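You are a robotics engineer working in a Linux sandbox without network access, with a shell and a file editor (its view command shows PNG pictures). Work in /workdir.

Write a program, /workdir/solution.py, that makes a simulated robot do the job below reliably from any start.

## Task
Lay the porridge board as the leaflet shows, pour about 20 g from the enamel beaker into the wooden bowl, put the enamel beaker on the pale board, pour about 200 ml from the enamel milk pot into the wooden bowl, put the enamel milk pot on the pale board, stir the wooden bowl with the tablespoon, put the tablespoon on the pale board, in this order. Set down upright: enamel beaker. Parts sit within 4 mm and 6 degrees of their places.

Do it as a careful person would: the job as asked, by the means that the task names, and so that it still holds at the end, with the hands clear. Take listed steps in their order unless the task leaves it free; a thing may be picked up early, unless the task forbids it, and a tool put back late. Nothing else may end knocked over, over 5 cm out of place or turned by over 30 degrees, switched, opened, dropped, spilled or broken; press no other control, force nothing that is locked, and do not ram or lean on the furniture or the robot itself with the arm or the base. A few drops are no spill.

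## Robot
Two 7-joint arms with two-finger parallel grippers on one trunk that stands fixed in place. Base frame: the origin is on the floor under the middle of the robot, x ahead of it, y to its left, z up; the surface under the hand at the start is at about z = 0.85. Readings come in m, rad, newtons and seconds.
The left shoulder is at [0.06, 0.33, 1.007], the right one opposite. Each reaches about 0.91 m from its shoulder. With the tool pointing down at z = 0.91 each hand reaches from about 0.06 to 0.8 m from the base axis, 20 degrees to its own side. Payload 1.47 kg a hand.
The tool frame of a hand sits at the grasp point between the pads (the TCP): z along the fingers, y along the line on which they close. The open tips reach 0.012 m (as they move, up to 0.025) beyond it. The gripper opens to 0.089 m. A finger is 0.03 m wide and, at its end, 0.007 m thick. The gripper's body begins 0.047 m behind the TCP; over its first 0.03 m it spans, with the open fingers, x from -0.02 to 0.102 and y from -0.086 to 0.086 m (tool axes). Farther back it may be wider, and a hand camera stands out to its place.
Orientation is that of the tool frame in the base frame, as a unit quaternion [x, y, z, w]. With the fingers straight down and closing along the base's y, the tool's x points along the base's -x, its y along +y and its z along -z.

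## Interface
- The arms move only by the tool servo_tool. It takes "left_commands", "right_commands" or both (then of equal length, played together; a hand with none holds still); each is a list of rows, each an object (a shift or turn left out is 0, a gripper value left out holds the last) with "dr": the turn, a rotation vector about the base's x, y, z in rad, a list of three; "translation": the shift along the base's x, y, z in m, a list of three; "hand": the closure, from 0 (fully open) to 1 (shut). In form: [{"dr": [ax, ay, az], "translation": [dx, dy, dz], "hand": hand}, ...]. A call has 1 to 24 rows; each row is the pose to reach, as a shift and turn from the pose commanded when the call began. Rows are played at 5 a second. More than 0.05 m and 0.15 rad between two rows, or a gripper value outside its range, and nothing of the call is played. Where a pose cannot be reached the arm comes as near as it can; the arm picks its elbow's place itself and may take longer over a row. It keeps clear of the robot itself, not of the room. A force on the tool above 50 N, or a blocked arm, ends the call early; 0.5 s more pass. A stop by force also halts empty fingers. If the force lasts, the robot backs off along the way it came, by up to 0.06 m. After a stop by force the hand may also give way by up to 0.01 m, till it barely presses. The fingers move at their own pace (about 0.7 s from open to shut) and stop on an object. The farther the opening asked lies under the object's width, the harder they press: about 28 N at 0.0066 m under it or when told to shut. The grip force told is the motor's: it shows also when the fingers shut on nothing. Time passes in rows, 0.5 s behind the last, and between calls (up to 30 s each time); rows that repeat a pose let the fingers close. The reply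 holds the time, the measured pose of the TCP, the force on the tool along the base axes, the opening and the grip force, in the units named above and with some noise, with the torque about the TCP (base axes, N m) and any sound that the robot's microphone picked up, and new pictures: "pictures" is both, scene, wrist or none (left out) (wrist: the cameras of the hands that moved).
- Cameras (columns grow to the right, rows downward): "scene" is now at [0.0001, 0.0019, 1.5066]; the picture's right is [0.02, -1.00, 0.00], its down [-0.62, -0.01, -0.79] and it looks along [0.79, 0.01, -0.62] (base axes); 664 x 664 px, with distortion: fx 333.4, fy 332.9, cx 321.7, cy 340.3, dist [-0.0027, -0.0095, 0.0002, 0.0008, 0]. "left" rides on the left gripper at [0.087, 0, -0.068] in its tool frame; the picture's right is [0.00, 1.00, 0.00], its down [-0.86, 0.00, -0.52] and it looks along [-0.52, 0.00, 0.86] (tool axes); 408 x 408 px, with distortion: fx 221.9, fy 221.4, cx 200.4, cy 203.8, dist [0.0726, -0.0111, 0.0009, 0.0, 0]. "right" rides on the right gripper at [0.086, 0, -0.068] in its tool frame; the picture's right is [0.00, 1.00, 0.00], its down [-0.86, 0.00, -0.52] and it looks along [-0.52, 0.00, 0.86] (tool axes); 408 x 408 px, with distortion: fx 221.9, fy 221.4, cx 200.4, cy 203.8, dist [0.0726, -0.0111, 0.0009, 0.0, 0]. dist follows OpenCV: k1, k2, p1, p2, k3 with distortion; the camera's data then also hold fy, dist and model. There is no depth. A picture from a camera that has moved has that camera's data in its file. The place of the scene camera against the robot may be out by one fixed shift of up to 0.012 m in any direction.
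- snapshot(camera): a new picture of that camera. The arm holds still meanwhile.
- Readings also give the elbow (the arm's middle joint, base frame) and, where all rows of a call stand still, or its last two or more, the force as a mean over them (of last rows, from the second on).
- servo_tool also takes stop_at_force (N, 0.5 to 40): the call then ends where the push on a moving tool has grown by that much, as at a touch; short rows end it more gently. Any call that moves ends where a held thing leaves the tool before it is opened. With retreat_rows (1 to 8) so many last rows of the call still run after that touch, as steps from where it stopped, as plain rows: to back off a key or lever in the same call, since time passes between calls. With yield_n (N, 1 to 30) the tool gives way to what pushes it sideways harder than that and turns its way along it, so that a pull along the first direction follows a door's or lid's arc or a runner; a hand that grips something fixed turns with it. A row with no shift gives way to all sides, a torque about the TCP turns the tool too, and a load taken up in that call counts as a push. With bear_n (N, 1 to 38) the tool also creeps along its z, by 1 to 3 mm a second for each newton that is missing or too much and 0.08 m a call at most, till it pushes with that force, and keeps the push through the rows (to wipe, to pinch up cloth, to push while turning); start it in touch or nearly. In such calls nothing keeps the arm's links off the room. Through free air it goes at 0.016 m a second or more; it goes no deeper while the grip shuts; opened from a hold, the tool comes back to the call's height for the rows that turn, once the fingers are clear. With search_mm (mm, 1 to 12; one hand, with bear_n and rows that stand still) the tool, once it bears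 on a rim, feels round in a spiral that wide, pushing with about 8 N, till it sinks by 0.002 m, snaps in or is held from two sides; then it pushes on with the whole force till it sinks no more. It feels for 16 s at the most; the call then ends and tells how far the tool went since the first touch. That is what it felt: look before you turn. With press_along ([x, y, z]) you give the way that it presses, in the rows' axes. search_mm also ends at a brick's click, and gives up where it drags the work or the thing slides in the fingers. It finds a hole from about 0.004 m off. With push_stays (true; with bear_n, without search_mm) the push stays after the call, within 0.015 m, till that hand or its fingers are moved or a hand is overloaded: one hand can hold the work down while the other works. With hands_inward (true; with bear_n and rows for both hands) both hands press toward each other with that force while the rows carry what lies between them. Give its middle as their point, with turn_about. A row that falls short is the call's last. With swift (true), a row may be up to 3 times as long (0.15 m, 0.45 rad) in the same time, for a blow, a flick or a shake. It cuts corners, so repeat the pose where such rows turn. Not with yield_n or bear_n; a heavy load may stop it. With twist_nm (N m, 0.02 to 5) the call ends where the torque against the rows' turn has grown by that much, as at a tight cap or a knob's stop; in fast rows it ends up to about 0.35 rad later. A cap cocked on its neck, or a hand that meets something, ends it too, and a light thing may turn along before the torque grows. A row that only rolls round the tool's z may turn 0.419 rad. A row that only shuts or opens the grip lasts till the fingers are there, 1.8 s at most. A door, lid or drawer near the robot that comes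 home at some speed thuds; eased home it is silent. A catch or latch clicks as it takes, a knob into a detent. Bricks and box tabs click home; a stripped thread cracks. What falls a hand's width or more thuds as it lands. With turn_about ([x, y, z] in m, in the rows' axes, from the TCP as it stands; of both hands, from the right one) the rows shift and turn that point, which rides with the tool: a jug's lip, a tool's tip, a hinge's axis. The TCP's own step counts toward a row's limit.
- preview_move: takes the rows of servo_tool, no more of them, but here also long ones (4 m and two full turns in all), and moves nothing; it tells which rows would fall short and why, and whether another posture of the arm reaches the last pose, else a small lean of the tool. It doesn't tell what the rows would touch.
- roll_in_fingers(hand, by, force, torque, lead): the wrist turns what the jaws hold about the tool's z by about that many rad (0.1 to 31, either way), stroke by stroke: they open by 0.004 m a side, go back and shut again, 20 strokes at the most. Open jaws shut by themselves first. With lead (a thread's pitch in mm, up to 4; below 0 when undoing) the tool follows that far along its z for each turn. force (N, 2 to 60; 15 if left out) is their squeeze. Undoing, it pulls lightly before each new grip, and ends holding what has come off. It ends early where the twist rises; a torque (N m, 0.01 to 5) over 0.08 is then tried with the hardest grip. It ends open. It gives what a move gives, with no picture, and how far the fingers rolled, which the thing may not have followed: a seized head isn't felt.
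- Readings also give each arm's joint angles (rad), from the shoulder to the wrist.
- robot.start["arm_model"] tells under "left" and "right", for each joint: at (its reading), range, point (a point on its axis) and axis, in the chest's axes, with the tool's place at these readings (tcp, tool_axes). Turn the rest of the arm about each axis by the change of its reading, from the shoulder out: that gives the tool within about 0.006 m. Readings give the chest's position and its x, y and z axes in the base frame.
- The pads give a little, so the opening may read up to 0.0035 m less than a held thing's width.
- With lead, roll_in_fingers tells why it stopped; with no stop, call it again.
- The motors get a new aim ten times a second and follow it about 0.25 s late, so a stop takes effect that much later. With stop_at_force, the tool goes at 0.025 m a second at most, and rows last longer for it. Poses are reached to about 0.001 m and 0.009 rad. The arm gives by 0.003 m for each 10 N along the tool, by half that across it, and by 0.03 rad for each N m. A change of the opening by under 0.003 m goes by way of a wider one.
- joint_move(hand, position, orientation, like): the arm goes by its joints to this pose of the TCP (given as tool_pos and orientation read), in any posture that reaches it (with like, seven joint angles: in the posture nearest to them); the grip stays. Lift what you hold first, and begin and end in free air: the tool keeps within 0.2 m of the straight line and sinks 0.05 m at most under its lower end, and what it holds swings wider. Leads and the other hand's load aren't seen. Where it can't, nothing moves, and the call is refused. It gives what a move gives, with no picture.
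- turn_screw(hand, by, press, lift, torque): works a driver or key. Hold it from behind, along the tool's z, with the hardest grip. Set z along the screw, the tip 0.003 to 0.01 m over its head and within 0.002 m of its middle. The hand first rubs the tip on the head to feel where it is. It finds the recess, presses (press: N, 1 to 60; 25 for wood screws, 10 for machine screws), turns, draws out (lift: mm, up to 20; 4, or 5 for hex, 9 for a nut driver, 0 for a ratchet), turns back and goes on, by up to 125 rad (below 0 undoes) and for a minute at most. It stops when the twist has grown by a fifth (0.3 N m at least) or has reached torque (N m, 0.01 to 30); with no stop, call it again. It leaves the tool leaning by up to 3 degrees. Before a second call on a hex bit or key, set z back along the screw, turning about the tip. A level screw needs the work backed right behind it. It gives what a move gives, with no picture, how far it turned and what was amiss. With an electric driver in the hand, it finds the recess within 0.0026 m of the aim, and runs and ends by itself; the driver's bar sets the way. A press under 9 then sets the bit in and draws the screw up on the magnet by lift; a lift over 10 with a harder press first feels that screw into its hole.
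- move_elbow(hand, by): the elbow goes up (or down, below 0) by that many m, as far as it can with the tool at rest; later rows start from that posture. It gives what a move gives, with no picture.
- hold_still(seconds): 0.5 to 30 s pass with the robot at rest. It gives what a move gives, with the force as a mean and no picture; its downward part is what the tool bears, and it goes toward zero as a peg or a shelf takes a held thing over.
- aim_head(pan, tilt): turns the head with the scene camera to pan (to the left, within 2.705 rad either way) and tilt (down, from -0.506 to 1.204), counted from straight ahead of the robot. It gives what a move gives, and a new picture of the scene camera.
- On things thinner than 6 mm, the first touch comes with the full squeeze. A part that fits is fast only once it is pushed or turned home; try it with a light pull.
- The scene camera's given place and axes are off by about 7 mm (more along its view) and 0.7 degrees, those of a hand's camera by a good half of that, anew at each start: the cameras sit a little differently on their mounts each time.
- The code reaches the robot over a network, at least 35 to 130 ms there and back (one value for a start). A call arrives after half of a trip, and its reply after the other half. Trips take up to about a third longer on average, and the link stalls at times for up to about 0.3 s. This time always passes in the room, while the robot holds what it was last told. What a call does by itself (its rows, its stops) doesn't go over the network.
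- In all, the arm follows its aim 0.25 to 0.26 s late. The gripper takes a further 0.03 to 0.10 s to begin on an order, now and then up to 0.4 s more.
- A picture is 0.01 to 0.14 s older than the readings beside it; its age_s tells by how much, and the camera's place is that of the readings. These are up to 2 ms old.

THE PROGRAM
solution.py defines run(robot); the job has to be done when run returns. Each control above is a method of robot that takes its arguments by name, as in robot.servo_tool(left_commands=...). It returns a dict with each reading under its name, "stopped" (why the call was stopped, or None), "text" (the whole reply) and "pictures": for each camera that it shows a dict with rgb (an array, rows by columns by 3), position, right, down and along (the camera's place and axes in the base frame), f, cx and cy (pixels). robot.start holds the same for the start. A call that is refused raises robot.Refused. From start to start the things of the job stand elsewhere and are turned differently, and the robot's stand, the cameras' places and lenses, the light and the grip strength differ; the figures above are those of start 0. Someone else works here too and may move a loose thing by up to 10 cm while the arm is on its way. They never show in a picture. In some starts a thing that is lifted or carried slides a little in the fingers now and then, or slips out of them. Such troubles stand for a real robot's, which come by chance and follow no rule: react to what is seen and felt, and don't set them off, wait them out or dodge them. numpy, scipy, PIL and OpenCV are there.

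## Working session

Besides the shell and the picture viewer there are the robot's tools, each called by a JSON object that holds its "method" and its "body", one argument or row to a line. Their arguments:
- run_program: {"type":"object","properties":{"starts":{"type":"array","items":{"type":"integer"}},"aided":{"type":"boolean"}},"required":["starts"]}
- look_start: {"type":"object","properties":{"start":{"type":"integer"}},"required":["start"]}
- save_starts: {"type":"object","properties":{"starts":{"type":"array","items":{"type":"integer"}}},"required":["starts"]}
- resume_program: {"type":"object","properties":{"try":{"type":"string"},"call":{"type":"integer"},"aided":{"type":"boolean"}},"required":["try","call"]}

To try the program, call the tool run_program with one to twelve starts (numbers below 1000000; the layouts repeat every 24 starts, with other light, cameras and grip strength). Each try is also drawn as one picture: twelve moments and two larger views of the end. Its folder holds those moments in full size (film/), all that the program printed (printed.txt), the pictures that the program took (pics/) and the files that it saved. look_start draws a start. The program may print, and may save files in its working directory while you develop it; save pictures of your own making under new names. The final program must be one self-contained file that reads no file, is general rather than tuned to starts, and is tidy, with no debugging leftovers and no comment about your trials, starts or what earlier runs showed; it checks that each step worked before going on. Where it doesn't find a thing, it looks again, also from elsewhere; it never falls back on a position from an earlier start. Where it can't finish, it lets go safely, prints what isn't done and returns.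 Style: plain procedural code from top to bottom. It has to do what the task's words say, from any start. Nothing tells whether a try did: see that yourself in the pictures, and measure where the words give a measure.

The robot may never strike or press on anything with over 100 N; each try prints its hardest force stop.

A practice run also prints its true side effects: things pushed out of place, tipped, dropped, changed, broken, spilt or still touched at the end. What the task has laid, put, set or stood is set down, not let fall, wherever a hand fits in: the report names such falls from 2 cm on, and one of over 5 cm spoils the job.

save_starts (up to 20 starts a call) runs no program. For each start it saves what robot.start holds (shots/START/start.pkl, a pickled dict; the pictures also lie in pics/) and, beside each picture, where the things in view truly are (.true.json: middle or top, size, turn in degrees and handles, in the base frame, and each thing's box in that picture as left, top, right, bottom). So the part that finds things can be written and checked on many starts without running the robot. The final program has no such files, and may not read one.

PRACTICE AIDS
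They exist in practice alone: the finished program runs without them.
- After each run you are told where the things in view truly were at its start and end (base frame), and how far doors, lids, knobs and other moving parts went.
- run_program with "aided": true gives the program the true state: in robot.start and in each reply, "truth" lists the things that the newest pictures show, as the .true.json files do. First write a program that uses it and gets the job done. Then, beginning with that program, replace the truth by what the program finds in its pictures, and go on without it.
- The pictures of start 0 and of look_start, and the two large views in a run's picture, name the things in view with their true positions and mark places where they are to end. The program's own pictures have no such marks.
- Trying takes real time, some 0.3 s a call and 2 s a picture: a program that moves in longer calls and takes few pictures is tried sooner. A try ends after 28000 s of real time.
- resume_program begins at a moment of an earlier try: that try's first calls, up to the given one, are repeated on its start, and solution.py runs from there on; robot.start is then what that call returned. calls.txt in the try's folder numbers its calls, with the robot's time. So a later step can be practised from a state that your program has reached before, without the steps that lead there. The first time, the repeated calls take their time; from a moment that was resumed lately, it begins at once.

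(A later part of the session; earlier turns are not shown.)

View /workdir/runs/020_start100/film.png

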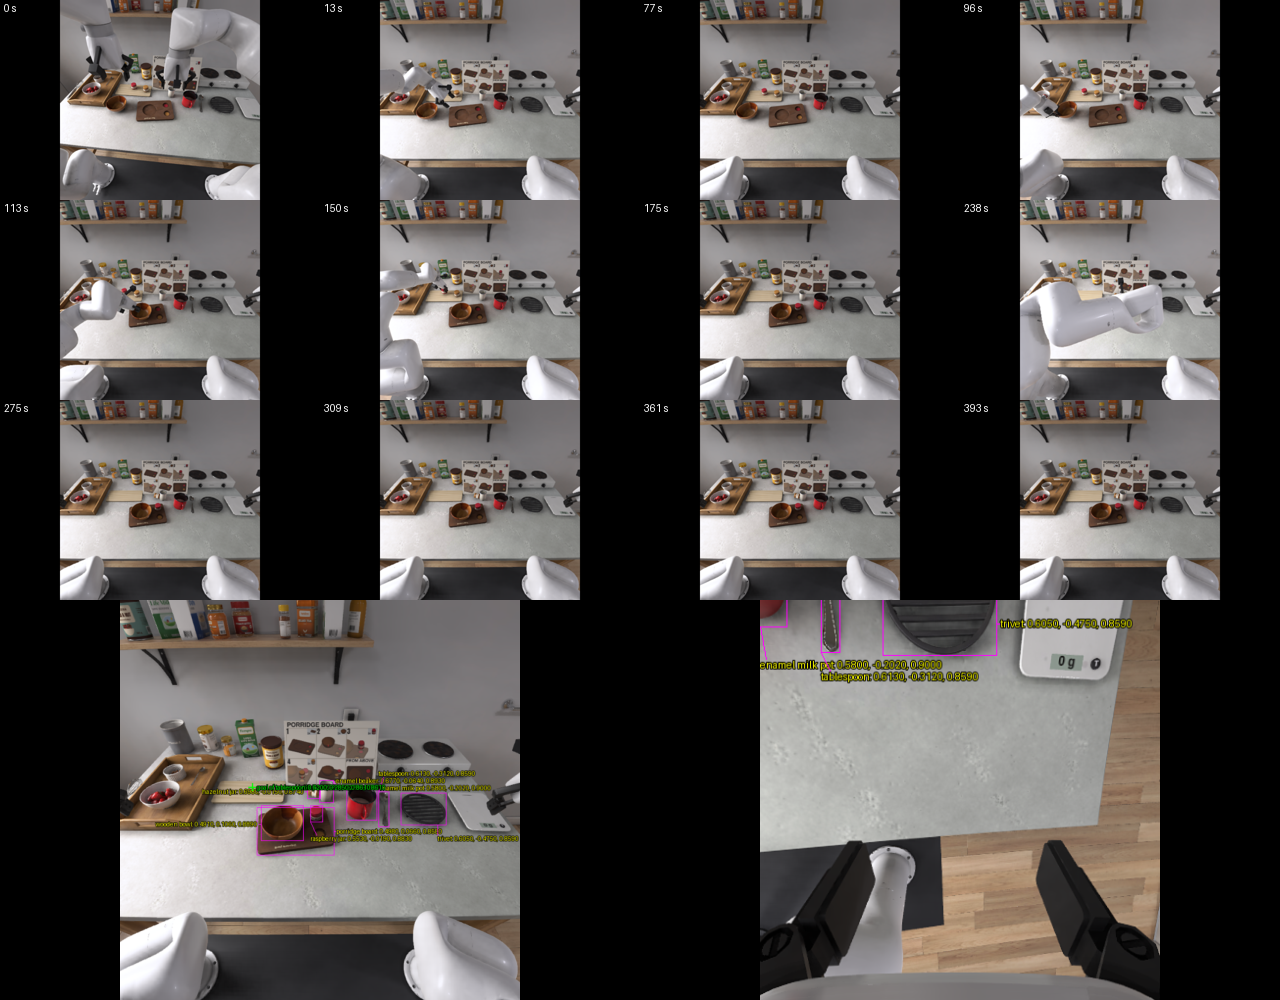

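View /workdir/runs/020_start104/film.png

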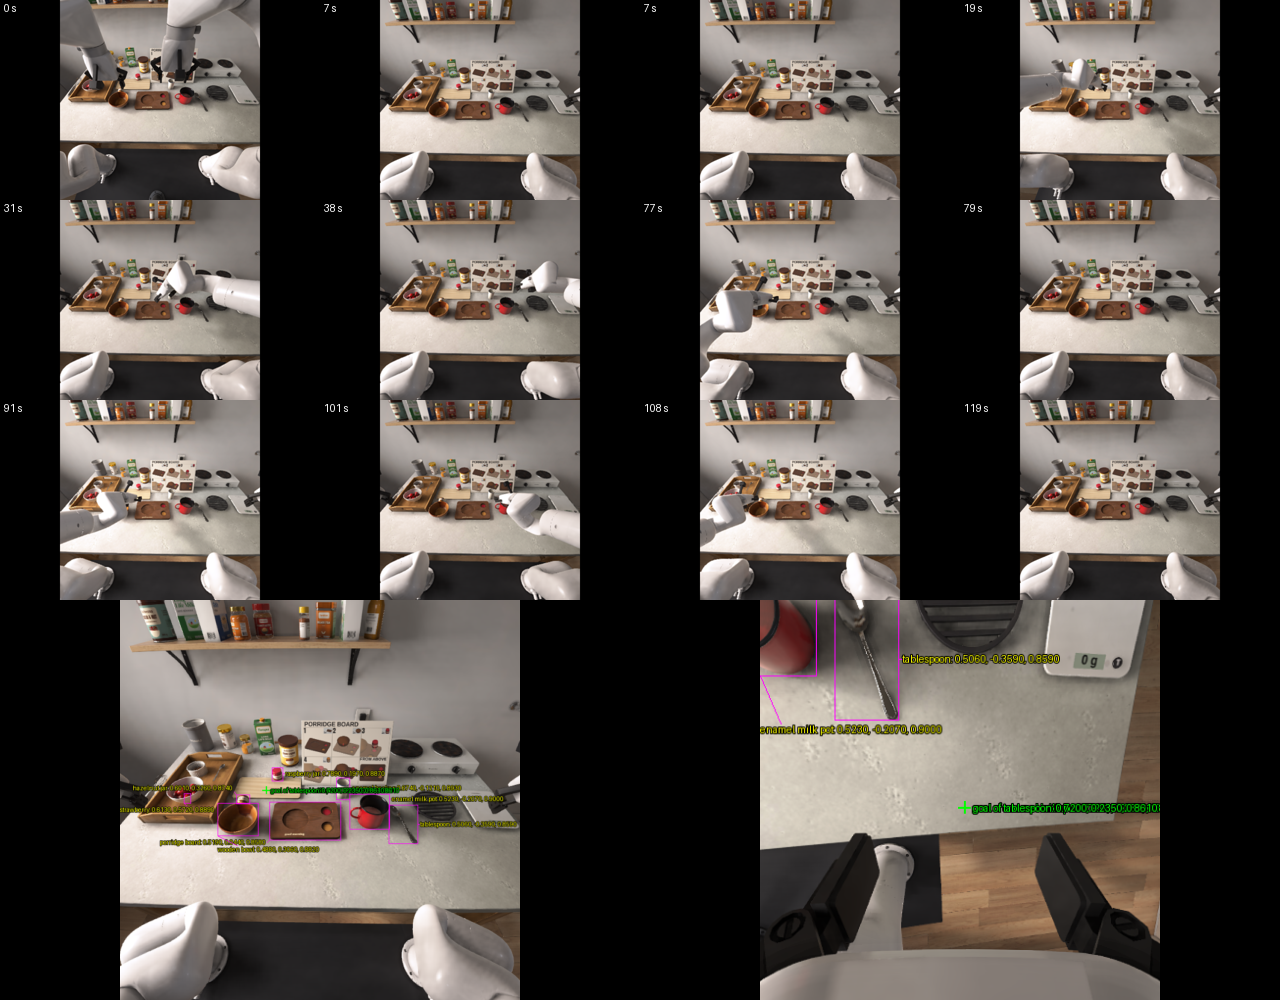

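View /workdir/runs/020_start117/film.png

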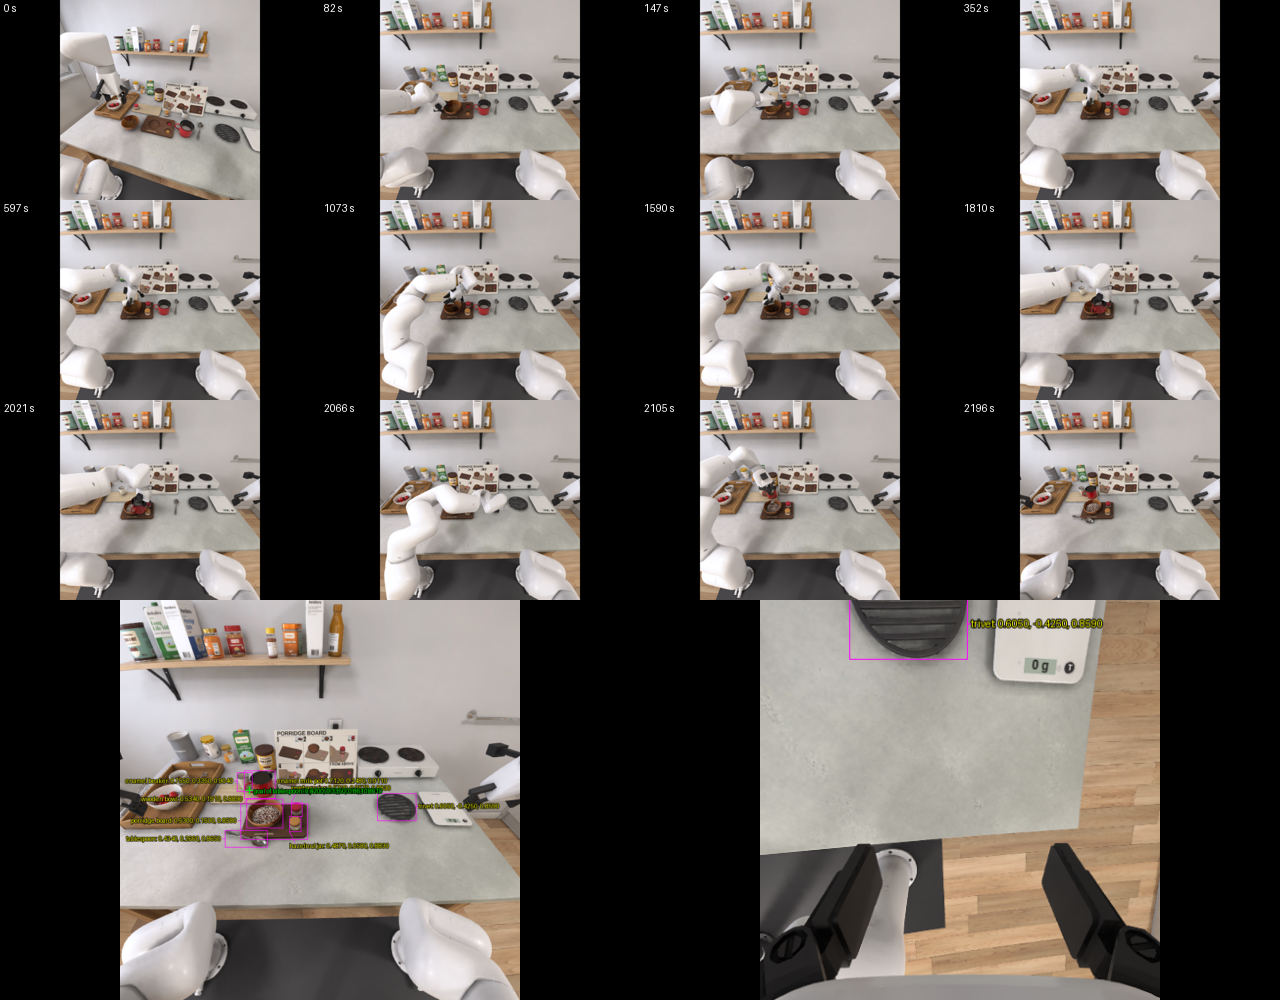

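```bash
cd /workdir; cat dev/p1_head.py dev/p2_motion.py dev/p3_plan.py
```

```text
"""Lay the porridge board, pour from the beaker and the milk pot, stir, and clear the tools away."""
from functools import partial

import cv2
import numpy as np
from scipy.spatial.transform import Rotation

TABLE = 0.85
UP = np.array([0.0, 0.0, 1.0])
HANDS = ("left", "right")
SIDE = {"left": 1.0, "right": -1.0}
OPEN = 0.089
CAMERA = (0.087, 0.0, -0.068)
GRAM = 0.00981
# Joint angles with the elbow up and the hand high beside the work, out of the head camera's view.
RESTING = np.array([-0.45, -0.9, 0.0, 2.2, 0.0, 1.5, -0.45])

BOARD, PALE = "porridge board", "pale board"
BOWL, BEAKER, POT, SPOON = "wooden bowl", "enamel beaker", "enamel milk pot", "tablespoon"
RASPBERRY, HAZELNUT = "raspberry jar", "hazelnut jar"
JARS = (RASPBERRY, HAZELNUT)
NAMES = (BOARD, PALE, BOWL, POT, RASPBERRY, HAZELNUT, BEAKER, SPOON)

# Length, width, thickness and corner radius of the two boards.
SLAB = {BOARD: (0.28, 0.19, 0.016, 0.019), PALE: (0.32, 0.15, 0.011, 0.01)}
# The leaflet's parts in their order, each with the middle of its recess in the board's frame.
RECESS = {BOWL: (-0.04, 0.0, 0.007), RASPBERRY: (0.092, 0.042, 0.007), HAZELNUT: (0.092, -0.042, 0.007)}
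# Outer wall of each round thing as (radius, height), from the foot to the top.
JAR_WALL = ((0.022, 0.0), (0.024, 0.003), (0.024, 0.034), (0.0225, 0.052))
WALL = {
    BOWL: ((0.038, 0.0), (0.051, 0.01), (0.063, 0.025), (0.0717, 0.04), (0.076, 0.055), (0.0757, 0.063)),
    BEAKER: ((0.0228, 0.0), (0.027, 0.08), (0.0283, 0.0845)),
    POT: ((0.046, 0.0), (0.051, 0.006), (0.052, 0.094), (0.055, 0.0985)),
    RASPBERRY: JAR_WALL,
    HAZELNUT: JAR_WALL,
}

WORKTOP = ((0.22, -0.55), (0.84, 0.55))
# Likeness in the pictures from which a thing may be there (more for a lying jar), and from which it surely is.
LIKE_ENOUGH = {name: 0.67 if name == SPOON else 0.55 for name in NAMES}
LIKE_LYING, SURE = 0.63, 0.72
# Likeness in the head's picture under which a thing may have left its place.
LIKE_STILL = {name: 0.4 if name in (BEAKER, SPOON) else 0.8 if name == BOARD else 0.6 for name in NAMES}

state = {}
things = {}


class Trouble(Exception):
    """A step cannot be finished."""


class Slipped(Trouble):
    """A held thing is lost or cannot go on; it may be taken afresh."""


# ---------------------------------------------------------------- geometry


def shift(x, y=None, z=None):
    """Pose of a pure shift, from a vector or from three numbers."""
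    pose = np.eye(4)
    pose[:3, 3] = x if y is None else (x, y, z)
    return pose


def turn(x, y=None, z=None):
    """Pose of a pure turn, from a rotation vector or from its three parts."""
    pose = np.eye(4)
    pose[:3, :3] = cv2.Rodrigues(np.array(x if y is None else (x, y, z), float))[0]
    return pose


def turn_between(a, b):
    """Rotation vectors, in the base frame, that take poses a to poses b."""
    matrix = b[..., :3, :3] @ np.swapaxes(a[..., :3, :3], -1, -2)
    return Rotation.from_matrix(matrix.reshape(-1, 3, 3)).as_rotvec().reshape(matrix.shape[:-1])


def moved(pose, points):
    return np.asarray(points) @ np.swapaxes(pose[..., :3, :3], -1, -2) + pose[..., None, :3, 3]


def standing(x, y, z, yaw=0.0):
    return shift(x, y, z) @ turn(0, 0, yaw)


def yaw_of(pose):
    return np.arctan2(pose[1, 0], pose[0, 0])


def tilt_of(pose):
    return np.arccos(np.clip(pose[2, 2], -1, 1))


def apart(a, b):
    return np.linalg.norm(a[:2, 3] - b[:2, 3])


def misfit(a, b):
    """Distance between poses, a radian counting for 0.1 m."""
    return np.linalg.norm((a - b)[..., :3, 3], axis=-1) + 0.1 * np.linalg.norm(turn_between(a, b), axis=-1)


def pointing(yaw, lean=0.0):
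    """Tool turned down, its camera toward yaw and its fingers leaning that way."""
    return turn(0, 0, yaw) @ turn(0, -lean, 0) @ turn(np.pi, 0, 0)


def degrees(*values):
    return np.radians(np.hstack(values))


def ring(radius, z, count=48):
    angle = np.arange(count) * 2 * np.pi / count
    return np.c_[radius * np.cos(angle), radius * np.sin(angle), np.full(count, z)]


def between(ways, step, swing):
    """Poses along each way (ways: n x waypoints x 4 x 4), without its first, and the leg of each."""
    poses, legs = [], []
    for leg in range(ways.shape[1] - 1):
        a, b = ways[:, leg], ways[:, leg + 1]
        line, twist = b[:, :3, 3] - a[:, :3, 3], turn_between(a, b)
        length = max(np.linalg.norm(line, axis=1).max() / step, np.linalg.norm(twist, axis=1).max() / swing)
        count = max(1, int(np.ceil(length)))
        for part in np.arange(1, count + 1) / count:
            pose = a.copy()
            pose[:, :3, :3] = Rotation.from_rotvec(twist * part).as_matrix() @ a[:, :3, :3]
            pose[:, :3, 3] += line * part
            poses.append(pose)
            legs.append(leg)
    return np.stack(poses, 1), np.array(legs)


# ---------------------------------------------------------------- readings and moves


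def call(control, **arguments):
    state["reading"] = getattr(state["robot"], control)(**arguments)
    return state["reading"]


def read(hand, what):
    return np.array(state["reading"][f"{hand}_{what}"])


def other(hand):
    return HANDS[hand == "left"]


def tool(hand):
    pose = shift(read(hand, "tool_pos"))
    pose[:3, :3] = Rotation.from_quat(read(hand, "orientation")).as_matrix()
    return pose


def closure(width):
    return float(np.clip(1 - width / OPEN, 0, 1))


def rows_through(hand, poses):
    begin = tool(hand)
    return [{"translation": (pose - begin)[:3, 3].tolist(), "dr": turn_between(begin, pose).tolist()} for pose in poses]


def can_follow(hand, poses):
    """Whether the robot itself expects to get through the poses."""
    rows = rows_through(hand, poses[::-1 - len(poses) // 24][::-1])
    reply = state["robot"].preview_move(**{f"{hand}_commands": rows})
    debug("   preview", reply["text"][:200]) if f"{hand} hand would fall short" in reply else None
    return f"{hand} hand would fall short" not in reply


def move(hand, way, step=0.04, swing=0.13, width=None, **options):
    """Lead the tool through the poses of way; tell whether it came to the last one."""
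    poses = between(np.array([[tool(hand), *way]]), step, swing)[0][0]
    for first in range(0, len(poses), 24):
        part = poses[first:first + 24]
        rows = rows_through(hand, part)
        if width is not None:
            rows[0]["hand"] = closure(width)
        reply = call("servo_tool", **{f"{hand}_commands": rows}, **options)
        if reply["stopped"] or misfit(tool(hand), part[-1]) > 0.009:
            debug("move ended", hand, reply["stopped"], misfit(tool(hand), part[-1]), read(hand, "joint angles"), "" if reply["stopped"] else [l for l in reply["text"].split("\n") if "short" in l or "near" in l])
            return False
    return True


def set_fingers(hand, width):
    call("servo_tool", **{f"{hand}_commands": [{"hand": closure(width)}] * 2})
    return float(read(hand, "width"))


def weigh(hand, seconds):
    """Grams that hang on the tool, as a mean over so many seconds."""
    count = int(np.ceil(seconds / 30))
    forces = [call("hold_still", seconds=seconds / count)[f"{hand}_mean force"][2] for _ in range(count)]
    return -float(np.mean(forces)) / GRAM


# ---------------------------------------------------------------- arm model


def chain(hand, joints):
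    """Tool poses, and a point on and the direction of each joint's axis, for n x 7 joint angles."""
    model = state["arms"][hand]
    link = np.tile(state["chest"], (len(joints), 1, 1))
    points, axes = [], []
    for index in range(7):
        point, axis = np.array(model["point"][index]), np.array(model["axis"][index])
        axis /= np.linalg.norm(axis)
        points.append(link[:, :3, :3] @ point + link[:, :3, 3])
        axes.append(link[:, :3, :3] @ axis)
        cross = np.cross(np.eye(3), axis)
        angle = (joints[:, index] - model["at"][index])[:, None, None]
        joint = np.tile(np.eye(4), (len(joints), 1, 1))
        joint[:, :3, :3] += np.sin(angle) * cross + (1 - np.cos(angle)) * (cross @ cross)
        joint[:, :3, 3] = point - joint[:, :3, :3] @ point
        link = link @ joint
    end = shift(model["tcp"])
    end[:3, :3] = np.transpose(model["tool_axes"])
    return link @ end, np.stack(points, 1), np.stack(axes, 1)


def follow(hand, joints, poses):
    """Joint angles, misses and joint places as the arm follows n x k poses with the least joint motion."""
    low, high = np.transpose(state["arms"][hand]["range"])
    joints = np.tile(joints, (len(poses), 1))
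    trail, misses, places = [], [], []
    for goal in np.swapaxes(poses, 0, 1):
        for attempt in range(4):
            pose, points, axes = chain(hand, joints)
            twist = 0.5 * np.cross(pose[:, :3, :3], goal[:, :3, :3], axis=1).sum(2)
            error = np.c_[goal[:, :3, 3] - pose[:, :3, 3], 0.3 * twist]
            if attempt < 3:
                lever = np.concatenate([np.cross(axes, pose[:, None, :3, 3] - points), 0.3 * axes], 2)
                normal = np.swapaxes(lever, 1, 2) @ lever + 1e-4 * np.eye(6)
                change = (lever @ np.linalg.solve(normal, error[..., None]))[..., 0]
                joints = np.clip(joints + np.clip(change, -0.3, 0.3), low, high)
        trail.append(joints)
        misses.append(np.linalg.norm(error, axis=1))
        places.append(points)
    return np.stack(trail, 1), np.stack(misses, 1), np.stack(places, 1)


# ---------------------------------------------------------------- room to move


def block(pose, low, high):
    """A box between two corners in the frame of pose, as its inverse middle pose and half sizes."""
    low, high = np.array(low), np.array(high)
    return np.linalg.inv(pose @ shift((low + high) / 2)), (high - low) / 2


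def note_surroundings():
    """Keep clear of the tray, the stores, the leaflet, the hot plate and the trivet round the pale board."""
    origin = shift(*things[PALE][:2, 3], TABLE)
    state["surroundings"] = [
        block(origin, (-0.24, 0.18, 0), (0.3, 0.6, 0.065)),
        block(origin, (0.17, -0.2, 0), (0.6, 0.8, 0.6)),
        block(origin @ shift(0.03, 0, 0) @ turn(0, 0.25, 0), (0, -0.61, 0), (0.3, -0.17, 0.3)),
        block(origin, (0.09, -1.1, 0), (0.5, -0.6, 0.1)),
        block(origin, (-0.23, -1.1, 0), (-0.01, -0.67, 0.022)),
    ]


def beyond(excess):
    """Distance from a box, given by how much each coordinate exceeds its half size."""
    return np.linalg.norm(np.maximum(excess, 0), axis=-1) + np.minimum(excess.max(-1), 0)


def gap_to_block(points, inverse, half):
    return beyond(np.abs(points @ inverse[:3, :3].T + inverse[:3, 3]) - half)


def gap_to_thing(points, name):
    pose = things[name]
    if name in SLAB:
        length, width, height, _ = SLAB[name]
        return gap_to_block(points, *block(pose, (-length / 2, -width / 2, 0), (length / 2, width / 2, height)))
    if name == SPOON:
        return gap_to_block(points, *block(pose, (-0.1, -0.018, 0), (0.1, 0.018, 0.018)))
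    local = (points - pose[:3, 3]) @ pose[:3, :3]
    section = np.stack([np.hypot(local[..., 0], local[..., 1]), local[..., 2]], -1)
    wall = np.array(WALL[name])
    if name == BOWL:
        gaps = []
        for a, b in zip(np.r_[[[0, 0]], wall[:-1]], wall):
            along = np.clip((section - a) @ (b - a) / ((b - a) @ (b - a)), 0, 1)
            gaps.append(np.linalg.norm(section - a - along[..., None] * (b - a), axis=-1))
        return np.min(gaps, 0) - 0.002
    radius, height = wall.max(0)
    gap = beyond(np.abs(section - (0, height / 2)) - (radius, height / 2))
    if name == POT:
        gap = np.minimum(gap, gap_to_block(points, *block(pose, (0.05, -0.005, 0.035), (0.095, 0.005, 0.095))))
    return gap


def gap_to_tall(points, without):
    gaps = [np.ones(points.shape[:-1])] + [gap_to_block(points, *box) for box in state["surroundings"]]
    gaps += [gap_to_thing(points, name) for name in things if name != without and name not in SLAB]
    return np.min(gaps, 0)


def gap_to_flat(points):
    return np.min([points[..., 2] - TABLE] + [gap_to_thing(points, name) for name in SLAB if name in things], 0)


def tip_reach(width):
    """How far the finger tips stand beyond the TCP at this opening."""
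    return np.sqrt(0.055 ** 2 - (width / 2 - 0.009) ** 2) - 0.03


def gripper_balls(width):
    """Balls (x, y, z, radius) in the tool frame that cover the fingers, the body and the camera."""
    finger = [(0.0115, 0.0035, 0.0035, 0.0035), (0.01, 0.005, 0.018, 0.005), (0.008, 0.008, 0.034, 0.008),
              (0.003, 0.016, 0.048, 0.014), (0.003, 0.026, 0.061, 0.017)]
    balls = [(front * x, side * (width / 2 + y), tip_reach(width) - back, radius)
             for x, y, back, radius in finger for side in (-1, 1) for front in (-1, 1)]
    for side in (-1, 1):
        balls += [(0, side * 0.045, -0.08, 0.024), (0, side * 0.018, -0.068, 0.022), (0, side * 0.02, -0.115, 0.044)]
    balls += [(0, 0, -0.16, 0.048), (0, 0, -0.21, 0.05), (0, 0, -0.26, 0.055)]
    return np.array(balls + [(0.085, 0, -0.066, 0.026), (0.066, 0, -0.105, 0.018)])


def skin(name):
    """Points on a thing's surface, in its own frame."""
    if name == SPOON:
        return np.array([(x, y, 0.008)
                         for x, y in ((-0.1, 0), (-0.05, 0), (0, 0), (0.065, 0.02), (0.065, -0.02), (0.1, 0))])
    radii, heights = np.transpose(WALL[name])
    levels = np.linspace(0, heights[-1], 3)
    points = [ring(np.interp(z, heights, radii), z, 8 if name in JARS else 14) for z in levels]
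    if name == POT:
        points.append([(0.075, 0, 0.04), (0.095, 0, 0.065), (0.075, 0, 0.092)])
    return np.concatenate(points)


def clearance(poses, width, name, grips, held):
    """Room round the gripper and its load (grips: its pose in the tool, at the poses marked held) at each pose."""
    balls = gripper_balls(width)
    points = moved(poses, balls[:, :3])
    room = (gap_to_tall(points, name) - balls[:, 3]).min(2)
    floor = (gap_to_flat(points) - balls[:, 3] * np.where(balls[:, 3] > 0.02, 1.15, 1)).min((1, 2))
    if held.any():
        load = moved(poses[:, held] @ grips[:, None], skin(name))
        room[:, held] = np.minimum(room[:, held], gap_to_tall(load, name).min(2) + 0.004)
    return np.where(floor[:, None] < -0.0005, -1.0, room)


def crowding(room):
    """Cost of the tight spots along each way."""
    lack = np.maximum(0.025 - room, 0)
    return 70 * lack.max(1) + 150 * lack.mean(1)


def stretch(hand, poses):
    """Least distance from the shoulder to the wrist that each pose calls for."""
    model = state["arms"][hand]
    shoulder = moved(state["chest"], [model["point"][0]])[0]
    local = ((shoulder - poses[..., :3, 3])[..., None, :] @ poses[..., :3, :3])[..., 0, :]
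    return np.hypot(np.hypot(local[..., 0], local[..., 1]) - 0.076, local[..., 2] + 0.247)


def choose(hand, ways, costs, width, name=None, grips=None, held=(), travel=(), least=0.004):
    """Index and cost of the best of the ways that the arm can follow with room to spare, or None.

    held lists the waypoints that are approached with the thing in the fingers, travel those that are
    approached with more room to spare.
    """
    joints = read(hand, "joint angles")
    ways, costs = np.asarray(ways), np.array(costs, float)
    grips = np.broadcast_to(np.eye(4) if grips is None else grips, (len(ways), 4, 4))
    reach = stretch(hand, ways).max(1)
    costs += 30 * np.maximum(reach - 0.6, 0)
    order = np.argsort(costs)
    order = order[reach[order] < 0.641]
    low, high = np.transpose(state["arms"][hand]["range"])
    begin = chain(hand, joints[None])[0]
    mast_and_other_arm = (((-0.1, 0.0), 0.04), ((0.06, -0.33 * SIDE[hand]), 0.1))
    for first in range(0, min(len(order), 4000), 800):
        group = order[first:first + 800]
        room = clearance(ways[group], width, name, grips[group], np.isin(np.arange(ways.shape[1]), held))
        ranked = np.argsort(costs[group] + crowding(room))
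        group = group[ranked[room[ranked].min(1) > least]]
        for batch in np.array_split(group, 1 + len(group) // 100)[:3]:
            if not len(batch):
                continue
            poses, legs = between(np.concatenate([np.tile(begin, (len(batch), 1, 1, 1)), ways[batch]], 1), 0.03, 0.15)
            trail, misses, places = follow(hand, joints, poses)
            room = clearance(poses, width, name, grips[batch], np.isin(legs, held)) - 0.012 * np.isin(legs, travel)
            forearm = np.stack([places[:, :, 3] * part + places[:, :, 5] * (1 - part)
                                for part in (0, 0.33, 0.67, 1)], 2)
            arm_room = np.minimum(gap_to_tall(forearm, None), forearm[..., 2] - TABLE).min((1, 2)) - 0.065
            own_room = np.min([np.linalg.norm(forearm[..., :2] - axis, axis=-1) - radius
                               for axis, radius in mast_and_other_arm], (0, 2, 3))
            margin = np.minimum(trail - low, high - trail).min((1, 2))
            motion = np.linalg.norm(np.diff(trail, axis=1), axis=2)
            total = (costs[batch] + crowding(room) + 3 * np.maximum(0.4 - margin, 0)
                     + 0.1 * motion.sum(1) + 3 * np.maximum(motion.max(1, initial=0) - 0.3, 0)
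                     + 8 * np.maximum(0.12 - arm_room, 0) + 25 * np.maximum(0.14 - own_room, 0))
            good = (misses.max(1) < 0.0015) & (room.min(1) > least) & (arm_room > 0.02) & (margin > 0.07)
            for best in np.flatnonzero(good)[np.argsort(total[good])][::1 + good.sum() // 8]:
                if can_follow(hand, poses[best]):
                    debug("chose", hand, name, "cost %.2f room %.3f arm %.3f margin %.2f jerk %.2f reach %.3f own %.2f of %d" % (total[best], room[best].min(), arm_room[best], margin[best], motion[best].max(initial=0), reach[batch[best]], own_room[best], good.sum()))
                    return batch[best], total[best]
    debug("no way", hand, name, len(ways), len(order))
    return None


def rest(hand):
    """Raise the hand, draw it back, and put the arm into its resting posture."""
    if np.abs(read(hand, "joint angles") - RESTING).max() < 0.15:
        return
    goal, pose = chain(hand, RESTING[None])[0][0], tool(hand)
    if pose[0, 3] > 0.45 or pose[2, 3] < 1.08:
        ways, costs = [], []
        level = pointing(bearing(hand, pose[:3, 3]), 0.5)
        for rise in (0.1, 0.03):
            for x, aside, part in np.reshape(np.meshgrid((0.42, 0.5), (0.0, 0.3, 0.7), (0.0, 0.4, 1.0)), (3, -1)).T:
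                back = turn(part * turn_between(pose, level)) @ pose
                back[:3, 3] = (min(pose[0, 3], x), (1 - aside) * pose[1, 3] + aside * goal[1, 3], max(pose[2, 3], 1.1))
                ways.append([shift(np.clip(1.05 - pose[2, 3], 0, rise) * UP) @ pose, back])
                costs.append(5 * x + 0.5 * part - 3 * rise)
        best = choose(hand, ways, costs, float(read(hand, "width")), least=-0.005)
        move(hand, ways[best[0]] if best else [shift(max(1.1 - pose[2, 3], 0) * UP) @ pose])
    try:
        call("joint_move", hand=hand, position=goal[:3, 3].tolist(),
             orientation=Rotation.from_matrix(goal[:3, :3]).as_quat().tolist(), like=RESTING.tolist())
    except state["robot"].Refused:
        debug("refused")
        move(hand, [goal])
```

```bash
cd /workdir; cat dev/p4_see.py
```

```text
# ---------------------------------------------------------------- how things look

# Range of log(red / green), log(green / blue) and log brightness of each colour, counted from the table's.
COLOURS = {
    "brown": ((0.23, 0.12, -1.4), (0.36, 0.28, -0.45)),
    "pale": ((0.055, 0.13, -0.7), (0.13, 0.22, 0.5)),
    "orange": ((0.33, 0.3, -2.5), (0.95, 0.95, -0.2)),
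    "red": ((0.6, -0.35, -2.0), (2.5, 0.05, 0.1)),
    "ochre": ((0.22, 0.35, -0.85), (0.36, 0.62, 0.3)),
    "filling": ((0.2, -0.25, -2.2), (1.8, 0.45, -0.45)),
    "cream": ((0.03, 0.05, -1.0), (0.2, 0.15, 1.0)),
    "white": ((-0.02, -0.02, -0.45), (0.05, 0.07, 1.0)),
    "black": ((-0.2, -0.2, -4.0), (0.25, 0.15, -1.0)),
}
SOFT = np.array([0.04, 0.04, 0.2])
LAYERS = [*COLOURS, "light", "least light", "warmth", "least warmth", "busy"]
DIRECTIONS = 6
CAMERA_DOUBT = (0.008, 0.008, 0.012, 0.015, 0.015, 0.015)
# Borders that run round a thing: radius, height, whether on its top (else on its wall), and whether it gets
# lighter (1) or darker (-1) outward or upward there, or either (0).
JAR_SEAMS = ((0.0225, 0.052, True, 0), (0.0226, 0.0432, False, 1), (0.024, 0.0325, False, -1), (0.024, 0.013, False, 1))
SEAMS = {
    BEAKER: ((0.0283, 0.0845, True, 1), (0.0255, 0.084, True, -1)),
    POT: ((0.055, 0.0985, True, 1),),
    RASPBERRY: JAR_SEAMS,
    HAZELNUT: JAR_SEAMS,
}
# The spoon's handle from its end to its neck, as (x, half width, height).
HANDLE = ((-0.099, 0.002, 0.004), (-0.094, 0.008, 0.004), (-0.082, 0.01, 0.004), (-0.05, 0.0068, 0.009),
          (-0.02, 0.004, 0.015), (0.01, 0.003, 0.0185), (0.028, 0.003, 0.015))


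def slab_ring(name, z):
    length, width, _, radius = SLAB[name]
    points = ring(radius, z, 32) @ turn(0, 0, np.pi / 32)[:3, :3]
    return points + np.sign(points) * (length / 2 - radius, width / 2 - radius, 0)


def shapes_of(name):
    """Convex shapes whose silhouettes show as edges; the main one first."""
    if name == BOARD:
        discs = [ring(0.017, 0.0005, 24) + RECESS[jar] for jar in JARS]
        return [np.r_[slab_ring(name, 0), slab_ring(name, SLAB[name][2])], *discs]
    if name == PALE:
        return [slab_ring(name, SLAB[name][2])]
    if name == SPOON:
        handle = [(x, side * y, z) for x, y, z in HANDLE for side in (-1, 1)]
        return [ring(1, 1, 24) * (0.034, 0.02, 0.014) + (0.065, 0, 0), np.array(handle)]
    return [np.concatenate([ring(*level) for level in WALL[name]])]


def patch(colour, weight, tops=(), sides=()):
    """Points of one colour and their normals: level points, and rings (radius, height) on a wall."""
    walls = [ring(radius, z, 16) for radius, z in sides]
    normals = [np.tile(UP * np.sign(top[0, 2] - 1e-4), (len(top), 1)) for top in tops] + [ring(1, 0, 16)] * len(walls)
    return colour, weight, np.concatenate([*tops, *walls]), np.concatenate(normals)


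def patches_of(name):
    """The thing's coloured patches; the one that sets it off from its surroundings first."""
    if name in SLAB:
        length, width, height, _ = SLAB[name]
        border = np.array([(x * (length / 2 - 0.01), y * (width / 2 - 0.01), height) for x in np.linspace(-1, 1, 9)
                           for y in np.linspace(-1, 1, 5) if max(abs(x), abs(y)) == 1])
        if name == PALE:
            return [patch("pale", 1.5, [border, border * (0.5, 0.4, 1)])]
        discs = [patch(colour, 0.5, [ring(0.009, 0, 6) + RECESS[jar]]) for jar, colour in zip(JARS, ("red", "ochre"))]
        return [patch("brown", 1.5, [border]), *discs]
    if name == BOWL:
        return [patch("orange", 2, [ring(0.071, 0.061, 20)], [(0.07, 0.04), (-0.068, 0.046)])]
    if name == POT:
        return [patch("black", 1.5, [ring(0.05, 0.094, 20)]), patch("red", 0.5, sides=[(0.051, 0.03), (0.051, 0.07)])]
    if name == BEAKER:
        return [patch("white", 0.5, sides=[(0.024, 0.03), (0.026, 0.065)])]
    if name in JARS:
        return [patch("red" if name == RASPBERRY else "ochre", 1.5, [ring(0.017, 0.052, 10), ring(0.008, 0.052, 3)],
                      [(0.0225, 0.047)]),
                patch("cream", 1, sides=[(0.024, 0.0175), (0.024, 0.028)]),
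                patch("filling", 0.5, [ring(0.014, 0, 6)], [(0.024, 0.007)])]
    return []


def streaks_of(name):
    """Lines with less light or warmth than what lies on both sides: their points, and the steps to the sides."""
    if name == BEAKER:
        return [("warmth", 2, ring(0.0265, 0.0845, 20), ring(0.005, 0, 20))]
    if name == SPOON:
        x, half, z = np.transpose(HANDLE)
        along = np.linspace(-0.09, 0.02, 12)
        spine = np.c_[along, 0 * along, np.interp(along, x, z)]
        across = np.outer(np.interp(along, x, half) + 0.01, (0, 1, 0))
        hollow = ring(1, 1, 10) * (0.024, 0.012, 0.012) + (0.065, 0, 0)
        return [("light", 0.7, spine, across), ("light", 0.7, hollow, np.tile((0, 0.04, 0), (10, 1)))]
    return []


SHAPES = {name: shapes_of(name) for name in NAMES}
PATCHES = {name: patches_of(name) for name in NAMES}
STREAKS = {name: streaks_of(name) for name in NAMES}


# ---------------------------------------------------------------- pictures


def take_picture(camera):
    raw = state["robot"].snapshot(camera=camera)["pictures"][camera]
    return develop(raw, camera)


def develop(raw, camera):
    """The picture undistorted, with its camera's data, where the arms were, and how well each pixel matches
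    each colour and each direction of edge."""
    matrix = np.array([[raw["f"], 0, raw["cx"]], [0, raw.get("fy", raw["f"]), raw["cy"]], [0, 0, 1]])
    size = raw["rgb"].shape[1::-1]
    lookup = cv2.initUndistortRectifyMap(matrix, np.array(raw.get("dist", np.zeros(5))), None, matrix, size,
                                         cv2.CV_32FC1)
    rgb = cv2.GaussianBlur(cv2.remap(raw["rgb"].astype(np.float32), *lookup, cv2.INTER_CUBIC), (0, 0), 0.7)
    inside = cv2.erode(cv2.remap(np.ones(size[::-1], np.uint8), *lookup, cv2.INTER_NEAREST), np.ones((7, 7)),
                       borderValue=0)
    pose = shift(raw["position"])
    pose[:3, :3] = Rotation.from_matrix(np.c_[raw["right"], raw["down"], raw["along"]]).as_matrix()

    logs = np.log(np.maximum(rgb, 0) + 8)
    tones = cv2.transform(logs, np.array([[1, -1, 0], [0, 1, -1], [1 / 3, 1 / 3, 1 / 3]]))
    samples = tones[::4, ::4].reshape(-1, 3)
    samples = samples[samples[:, 2] >= min(np.log(60), np.median(samples[:, 2]))]
    grey = np.zeros(3)
    for spread in (0.12, 0.08, 0.05, 0.05):
        weights = np.exp(-0.5 * ((samples[:, :2] - grey[:2]) ** 2).sum(1) / spread ** 2) + 1e-9
        grey = weights @ samples / weights.sum()
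    tones = ((tones - grey) / SOFT).astype(np.float32)
    layers = []
    for low, high in COLOURS.values():
        excess = tones - np.clip(tones, np.float32(low / SOFT), np.float32(high / SOFT))
        layers.append(np.exp(-0.5 * cv2.transform(excess * excess, np.ones((1, 3)))))
    across, down = cv2.Sobel(logs, -1, 1, 0, scale=1 / 8), cv2.Sobel(logs, -1, 0, 1, scale=1 / 8)
    xx, xy, yy = (cv2.transform(a * b, np.ones((1, 3)) / 3)
                  for a, b in ((across, across), (across, down), (down, down)))
    for layer in ((logs[..., 0] - 2) / 3.6, (logs[..., 0] - logs[..., 2] + 0.4) / 0.9):
        layers += [layer, cv2.erode(layer, np.ones((3, 3)))]
    layers.append(np.sqrt(xx + yy) / 0.05 - 0.3)
    for angle in np.arange(DIRECTIONS) * np.pi / DIRECTIONS:
        c, s = float(np.cos(2 * angle)), float(np.sin(2 * angle))
        strength = np.sqrt(np.maximum((xx - yy) * c + 2 * xy * s - 0.3 * (xx + yy), 0))
        layers.append(cv2.GaussianBlur(cv2.dilate(np.minimum(strength / 0.05, 1), np.ones((2, 2))), (0, 0), 0.8))
    return {"camera": camera, "pose": pose, "matrix": matrix, "rgb": rgb, "inside": inside,
            "grain": np.dstack([xx - yy, 2 * xy]) / (xx + yy + 0.001)[..., None],
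            "layers": np.array([np.uint8(255 * np.clip(layer, 0, 1)) for layer in layers]),
            "arms": [part for hand in HANDS for part in arm_parts(hand, hand != camera)]}


def nudge(change):
    return shift(change[:3]) @ turn(change[3:])


def eye(picture, error=None):
    """Pose of the picture's camera, with its mounting error put right."""
    return picture["pose"] @ nudge(state["errors"][picture["camera"]] if error is None else error)


def lens(picture, error=None):
    return picture["matrix"] @ np.linalg.inv(eye(picture, error))[:3]


def pixels(view, points):
    seen = points @ view[:, :3].T + view[:, 3]
    return seen[..., :2] / np.maximum(seen[..., 2:], 0.01)


def outline(view, shape, gap, most=400):
    """Points on a convex shape's silhouette, evenly spaced in the picture, and their outward normals there."""
    flat = pixels(view, shape)
    first = cv2.convexHull(flat.astype(np.float32), returnPoints=False).ravel()
    second = np.append(first[1:], first[0])
    sides = flat[second] - flat[first]
    lengths = np.hypot(*sides.T) + 1e-9
    ends = np.cumsum(lengths)
    way = np.linspace(0, ends[-1], int(np.clip(ends[-1] / gap, 4, most)), endpoint=False)
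    side = np.searchsorted(ends, way, "right")
    rest = ((ends[side] - way) / lengths[side])[:, None]
    normals = (sides / lengths[:, None])[side, ::-1] * (1, -1)
    return shape[first[side]] * rest + shape[second[side]] * (1 - rest), normals


def faces(view, points, normals):
    """Which of the points on a surface with these normals face the camera."""
    sight = np.linalg.solve(view[:, :3], -view[:, 3]) - points
    return (sight * normals).sum(1) > 0.2 * np.linalg.norm(sight, axis=1)


def seams(view, name, count):
    """For each seam, its points that face the camera, their normals in the picture, and its change of light."""
    found = []
    for radius, z, on_top, change in SEAMS.get(name, ()):
        points, outward = ring(radius, z, count), ring(1, 0, count)
        facing, across = (UP, outward) if on_top else (outward, UP)
        shown = faces(view, points, facing)
        spots = pixels(view, points)
        normals = (pixels(view, points + 1e-4 * np.cross(UP, outward)) - spots)[:, ::-1] * (1, -1)
        normals *= np.sign(((pixels(view, points + 1e-4 * across) - spots) * normals).sum(1, keepdims=True))
        normals /= np.linalg.norm(normals, axis=1, keepdims=True) + 1e-9
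        if shown.sum() >= 3:
            found.append((points[shown], normals[shown], change))
    return found


def contours(view, name):
    """Points on a thing's silhouettes and seams, their normals in the picture, and their changes of light."""
    traces = [(*outline(view, shape, 4, 400 if name in SLAB else 80), 0) for shape in SHAPES[name]]
    traces += seams(view, name, 48)
    points, normals = (np.concatenate([trace[k] for trace in traces]) for k in (0, 1))
    return points, normals, np.concatenate([np.full(len(trace[0]), trace[2]) for trace in traces])


def grain_at(picture, spots):
    """Direction of the edges at n x m spots, as vectors of twice the angle whose length tells their strength."""
    spots = np.float32(spots)
    return cv2.remap(picture["grain"], spots[..., 0], spots[..., 1], cv2.INTER_LINEAR)


def paint_out(mask, view, points):
    if (points @ view[2, :3] + view[2, 3]).max() > 0.03:
        hull = cv2.convexHull(np.int32(np.clip(pixels(view, points), -4000, 4000)))
        cv2.fillConvexPoly(mask, hull, 0)
        cv2.polylines(mask, [hull], True, 0, 5)


def open_view(picture, name, pose=None):
    """Mask of the pixels in which neither an arm nor another thing hides the named thing at this pose."""
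    mask, view, place = picture["inside"].copy(), lens(picture), eye(picture)[:3, 3]
    for part in picture["arms"]:
        paint_out(mask, view, part)
    for each, its_pose in things.items():
        if each != name and each not in SLAB:
            shapes = [moved(its_pose, shape) for shape in SHAPES[each]]
            nearer = pose is None or name in SLAB or (
                np.linalg.norm(shapes[0].mean(0) - place) < np.linalg.norm(middle(name, pose) - place))
            for shape in shapes if nearer else ():
                paint_out(mask, view, shape)
        elif name == SPOON and each in SLAB:
            edge = moved(its_pose, slab_ring(each, 0.004))
            for side in zip(edge, np.roll(edge, 1, 0)):
                paint_out(mask, view, np.r_[side, np.add(side, 0.012 * UP)])
    return mask


def arm_parts(hand, whole):
    """Convex parts of an arm as it stands: those that its own camera sees, or all of them."""
    def section(x, near, far, z):
        return [(front * x, y, z) for front in (-1, 1) for y in (near, far)]

    tip, half = tip_reach(read(hand, "width")), read(hand, "width") / 2
    pad = section(0.015, half, half + 0.007, tip) + section(0.016, half, half + 0.015, tip - 0.04)
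    link = section(0.018, half, half + 0.033, tip - 0.04) + section(0.019, 0.005, 0.07, -0.075)
    parts = [np.array(part) * (1, side, 1) for part in (pad, link) for side in (-1, 1)]
    parts.append(section(0.046, -0.07, 0.07, -0.083) + section(0.04, -0.07, 0.07, -0.095))
    if not whole:
        return [moved(tool(hand), part) for part in parts]
    parts.append(np.r_[ring(0.06, -0.08, 8), ring(0.065, -0.3, 8)])
    parts.append(np.r_[ring(0.03, -0.045, 6), ring(0.03, -0.11, 6)] + (0.08, 0, 0))
    joints = chain(hand, read(hand, "joint angles")[None])[1][0]
    ball = np.r_[ring(0.055, -0.055, 6), ring(0.08, 0, 6), ring(0.055, 0.055, 6)]
    return [moved(tool(hand), part) for part in parts] + [np.r_[ball + joints[k], ball + joints[k + 2]] for k in (1, 3)]


def middle(name, pose):
    return pose[:3, 3] + pose[:3, 2] * (WALL[name][-1][1] / 2 if name in WALL else 0.008)


def gather(image, spots):
    """Flat indices of an image's pixels; pixels beyond it go to its border."""
    spots = np.clip(np.rint(spots).astype(int), 0, np.array(image.shape[:-3:-1]) - 1)
    return spots[..., 1] * image.shape[-1] + spots[..., 0]


def likeness(name, pose, picture, mask, slides=np.zeros((1, 3))):
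    """How much the picture looks like the thing at pose, slid by each of slides, and the share of it in view."""
    view, centre = lens(picture), middle(name, pose)
    zoom = picture["matrix"][0, 0] / np.linalg.norm(eye(picture)[:3, 3] - pose[:3, 3])
    offsets = (pixels(view, centre + slides) - pixels(view, centre))[:, None]
    view = view @ pose

    def sample(layer, spots):
        index = gather(mask, spots + offsets)
        layer = LAYERS.index(layer) if isinstance(layer, str) else layer
        return picture["layers"].ravel()[index + layer * mask.size] / np.float32(255), mask.ravel()[index]

    signs = []
    traces = [(*outline(view, shape, 3, 28), 0) for shape in SHAPES[name]] + seams(view, name, 20)
    margin = max(3.0, (0.008 if name in WALL else 0.014) * zoom)
    for number, (points, normals, change) in enumerate(traces):
        spots = pixels(view, points)
        direction = np.rint(np.arctan2(normals[:, 1], normals[:, 0]) / np.pi * DIRECTIONS).astype(int) % DIRECTIONS
        match, free = sample(len(LAYERS) + direction, spots)
        if change and name in JARS:
            rise = sample("light", spots + 1.3 * normals)[0] - sample("light", spots - 1.3 * normals)[0]
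            match = np.clip(25 * change * rise, 0, 1)
        signs.append((match, free, 1.0 if number == 0 or name == SPOON else 0.3))
        if number == 0 and name == SPOON:
            ends = (points[:, 0] > 0.087, points[:, 0] < 0.043)
            signs += [(match[:, end], free[:, end], 0.8) for end in ends if end.any()]
        if name == SPOON or (number == 0 and name != BEAKER):
            match, free = sample("busy" if name == SPOON else PATCHES[name][0][0], spots + margin * normals)
            signs.append((1 - match, free, 1.0))
    for colour, weight, points, facing in PATCHES[name]:
        shown = faces(view, points, facing)
        if shown.sum() >= 3:
            signs.append((*sample(colour, pixels(view, points[shown])), weight))
    for layer, weight, points, across in STREAKS[name]:
        spots = pixels(view, points)
        steps = pixels(view, points + across) - spots
        steps *= np.maximum(1, 2.5 / (np.linalg.norm(steps, axis=1, keepdims=True) + 1e-6))
        sides = np.minimum(sample(layer, spots + steps)[0], sample(layer, spots - steps)[0])
        least, free = sample("least " + layer, spots)
        signs.append((np.clip((sides - least) * 40 - 0.35, 0, 1), free, weight))
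    debug_signs(signs)
    weights = sum(weight for _, _, weight in signs)
    total = sum(weight * np.log(0.04 + 0.96 * np.where(free, match, 0.4).mean(1)) for match, free, weight in signs)
    return np.exp(total / weights), sum(weight * free.mean(1) for _, free, weight in signs) / weights


def edges_near(picture, mask, spots, normals, changes, reach):
    """The strongest edge of the right kind across each spot, whether there is one, and whether the spot is in view."""
    steps = np.arange(-int(2 * reach) - 2, int(2 * reach) + 3) / 2
    profile = 0
    for aside in (-1.2, 0, 1.2):
        line = np.float32((spots + aside * normals[:, ::-1] * (-1, 1))[:, None] + normals[:, None] * steps[:, None])
        profile = profile + cv2.remap(picture["rgb"], line[..., 0], line[..., 1], cv2.INTER_CUBIC) / 3
    rise, steps = profile[:, 2:] - profile[:, :-2], steps[1:-1]
    slope = np.linalg.norm(rise, axis=2) * (rise.sum(2) * changes[:, None] >= 0)
    free = mask.ravel()[gather(mask, spots[:, None] + normals[:, None] * steps[1:-1, None])] > 0
    peaks = (slope[:, 1:-1] >= slope[:, :-2]) & (slope[:, 1:-1] >= slope[:, 2:]) & (slope[:, 1:-1] > 4) & free
    best = np.argmax(peaks * slope[:, 1:-1] * np.exp(-0.5 * (steps[1:-1] / reach) ** 2), 1) + 1
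    before, top, after = (slope[np.arange(len(best)), best + k] for k in (-1, 0, 1))
    distance = steps[best] + 0.25 * (before - after) / np.minimum(before - 2 * top + after, -1e-6)
    shown = free[:, free.shape[1] // 2]
    return spots + normals * distance[:, None], shown & peaks.any(1), shown


def fit(poses, pictures, freedom, reaches=(0.004, 0.003, 0.002), cameras=(), pivots=()):
    """Poses (a dict by name) that lay the things' outlines on the pictures' edges; mends the named cameras too.

    freedom gives how far each pose may plausibly change along and about the axes of its pivot (the thing's
    middle unless given), and reaches how far each round looks for edges. Also returns the share of the
    outlines in view that lies on an edge.
    """
    names = list(poses)
    scale = np.concatenate([freedom[name] for name in names] + [CAMERA_DOUBT] * len(cameras))
    values = np.concatenate([np.zeros(6 * len(names))] + [state["errors"][camera] for camera in cameras])
    pivots = {name: shift(middle(name, np.eye(4))) for name in names} | dict(pivots)

    def placed(name, change):
        return poses[name] @ pivots[name] @ nudge(change) @ np.linalg.inv(pivots[name])

    def view_of(picture, name, own):
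        return lens(picture, own[6:] if len(own) > 6 else None) @ placed(name, own[:6])

    sights = []
    for picture in pictures:
        for number, name in enumerate(names):
            blocks = [number] + [len(names) + k for k, camera in enumerate(cameras) if camera == picture["camera"]]
            columns = (6 * np.c_[blocks] + range(6)).ravel()
            sights.append((picture, name, open_view(picture, name, poses[name]), columns))
    for reach in reaches:
        gaps, slopes, in_view = [np.zeros(0)], [np.zeros((0, len(values)))], 0
        for picture, name, mask, columns in sights:
            view = view_of(picture, name, values[columns])
            depth = view[2] @ np.append(middle(name, np.eye(4)), 1)
            if depth < 0.03:
                continue
            points, normals, changes = contours(view, name)
            spots, zoom = pixels(view, points), picture["matrix"][0, 0] / depth
            found, good, free = edges_near(picture, mask, spots, normals, changes,
                                           np.clip(reach * zoom, 1.5, 10 if cameras else 25))
            in_view += free.sum()
            across = normals[good] / np.hypot(0.9, 0.0006 * zoom)
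            slope = np.zeros((good.sum(), len(values)))
            for column, change in zip(columns, np.diag(1e-3 * scale[columns])):
                changed = pixels(view_of(picture, name, values[columns] + change), points[good])
                slope[:, column] = 1e3 * ((changed - spots[good]) * across).sum(1)
            gaps.append(((spots - found)[good] * across).sum(1))
            slopes.append(slope)
        gaps, slopes, step = np.concatenate(gaps), np.concatenate(slopes), np.zeros(len(values))
        for _ in range(12):
            weighted = slopes.T / (1 + ((gaps + slopes @ step) / max(0.4, 100 * reach)) ** 2)
            step = -np.linalg.solve(weighted @ slopes + np.eye(len(values)), weighted @ gaps + values / scale)
        values = values + step * scale
    state["errors"].update(zip(cameras, values.reshape(-1, 6)[len(names):]))
    agreed = (np.abs(gaps + slopes @ step) < 0.8).sum() / max(in_view, 25)
    return {name: placed(name, change) for name, change in zip(names, values.reshape(-1, 6))}, agreed
```

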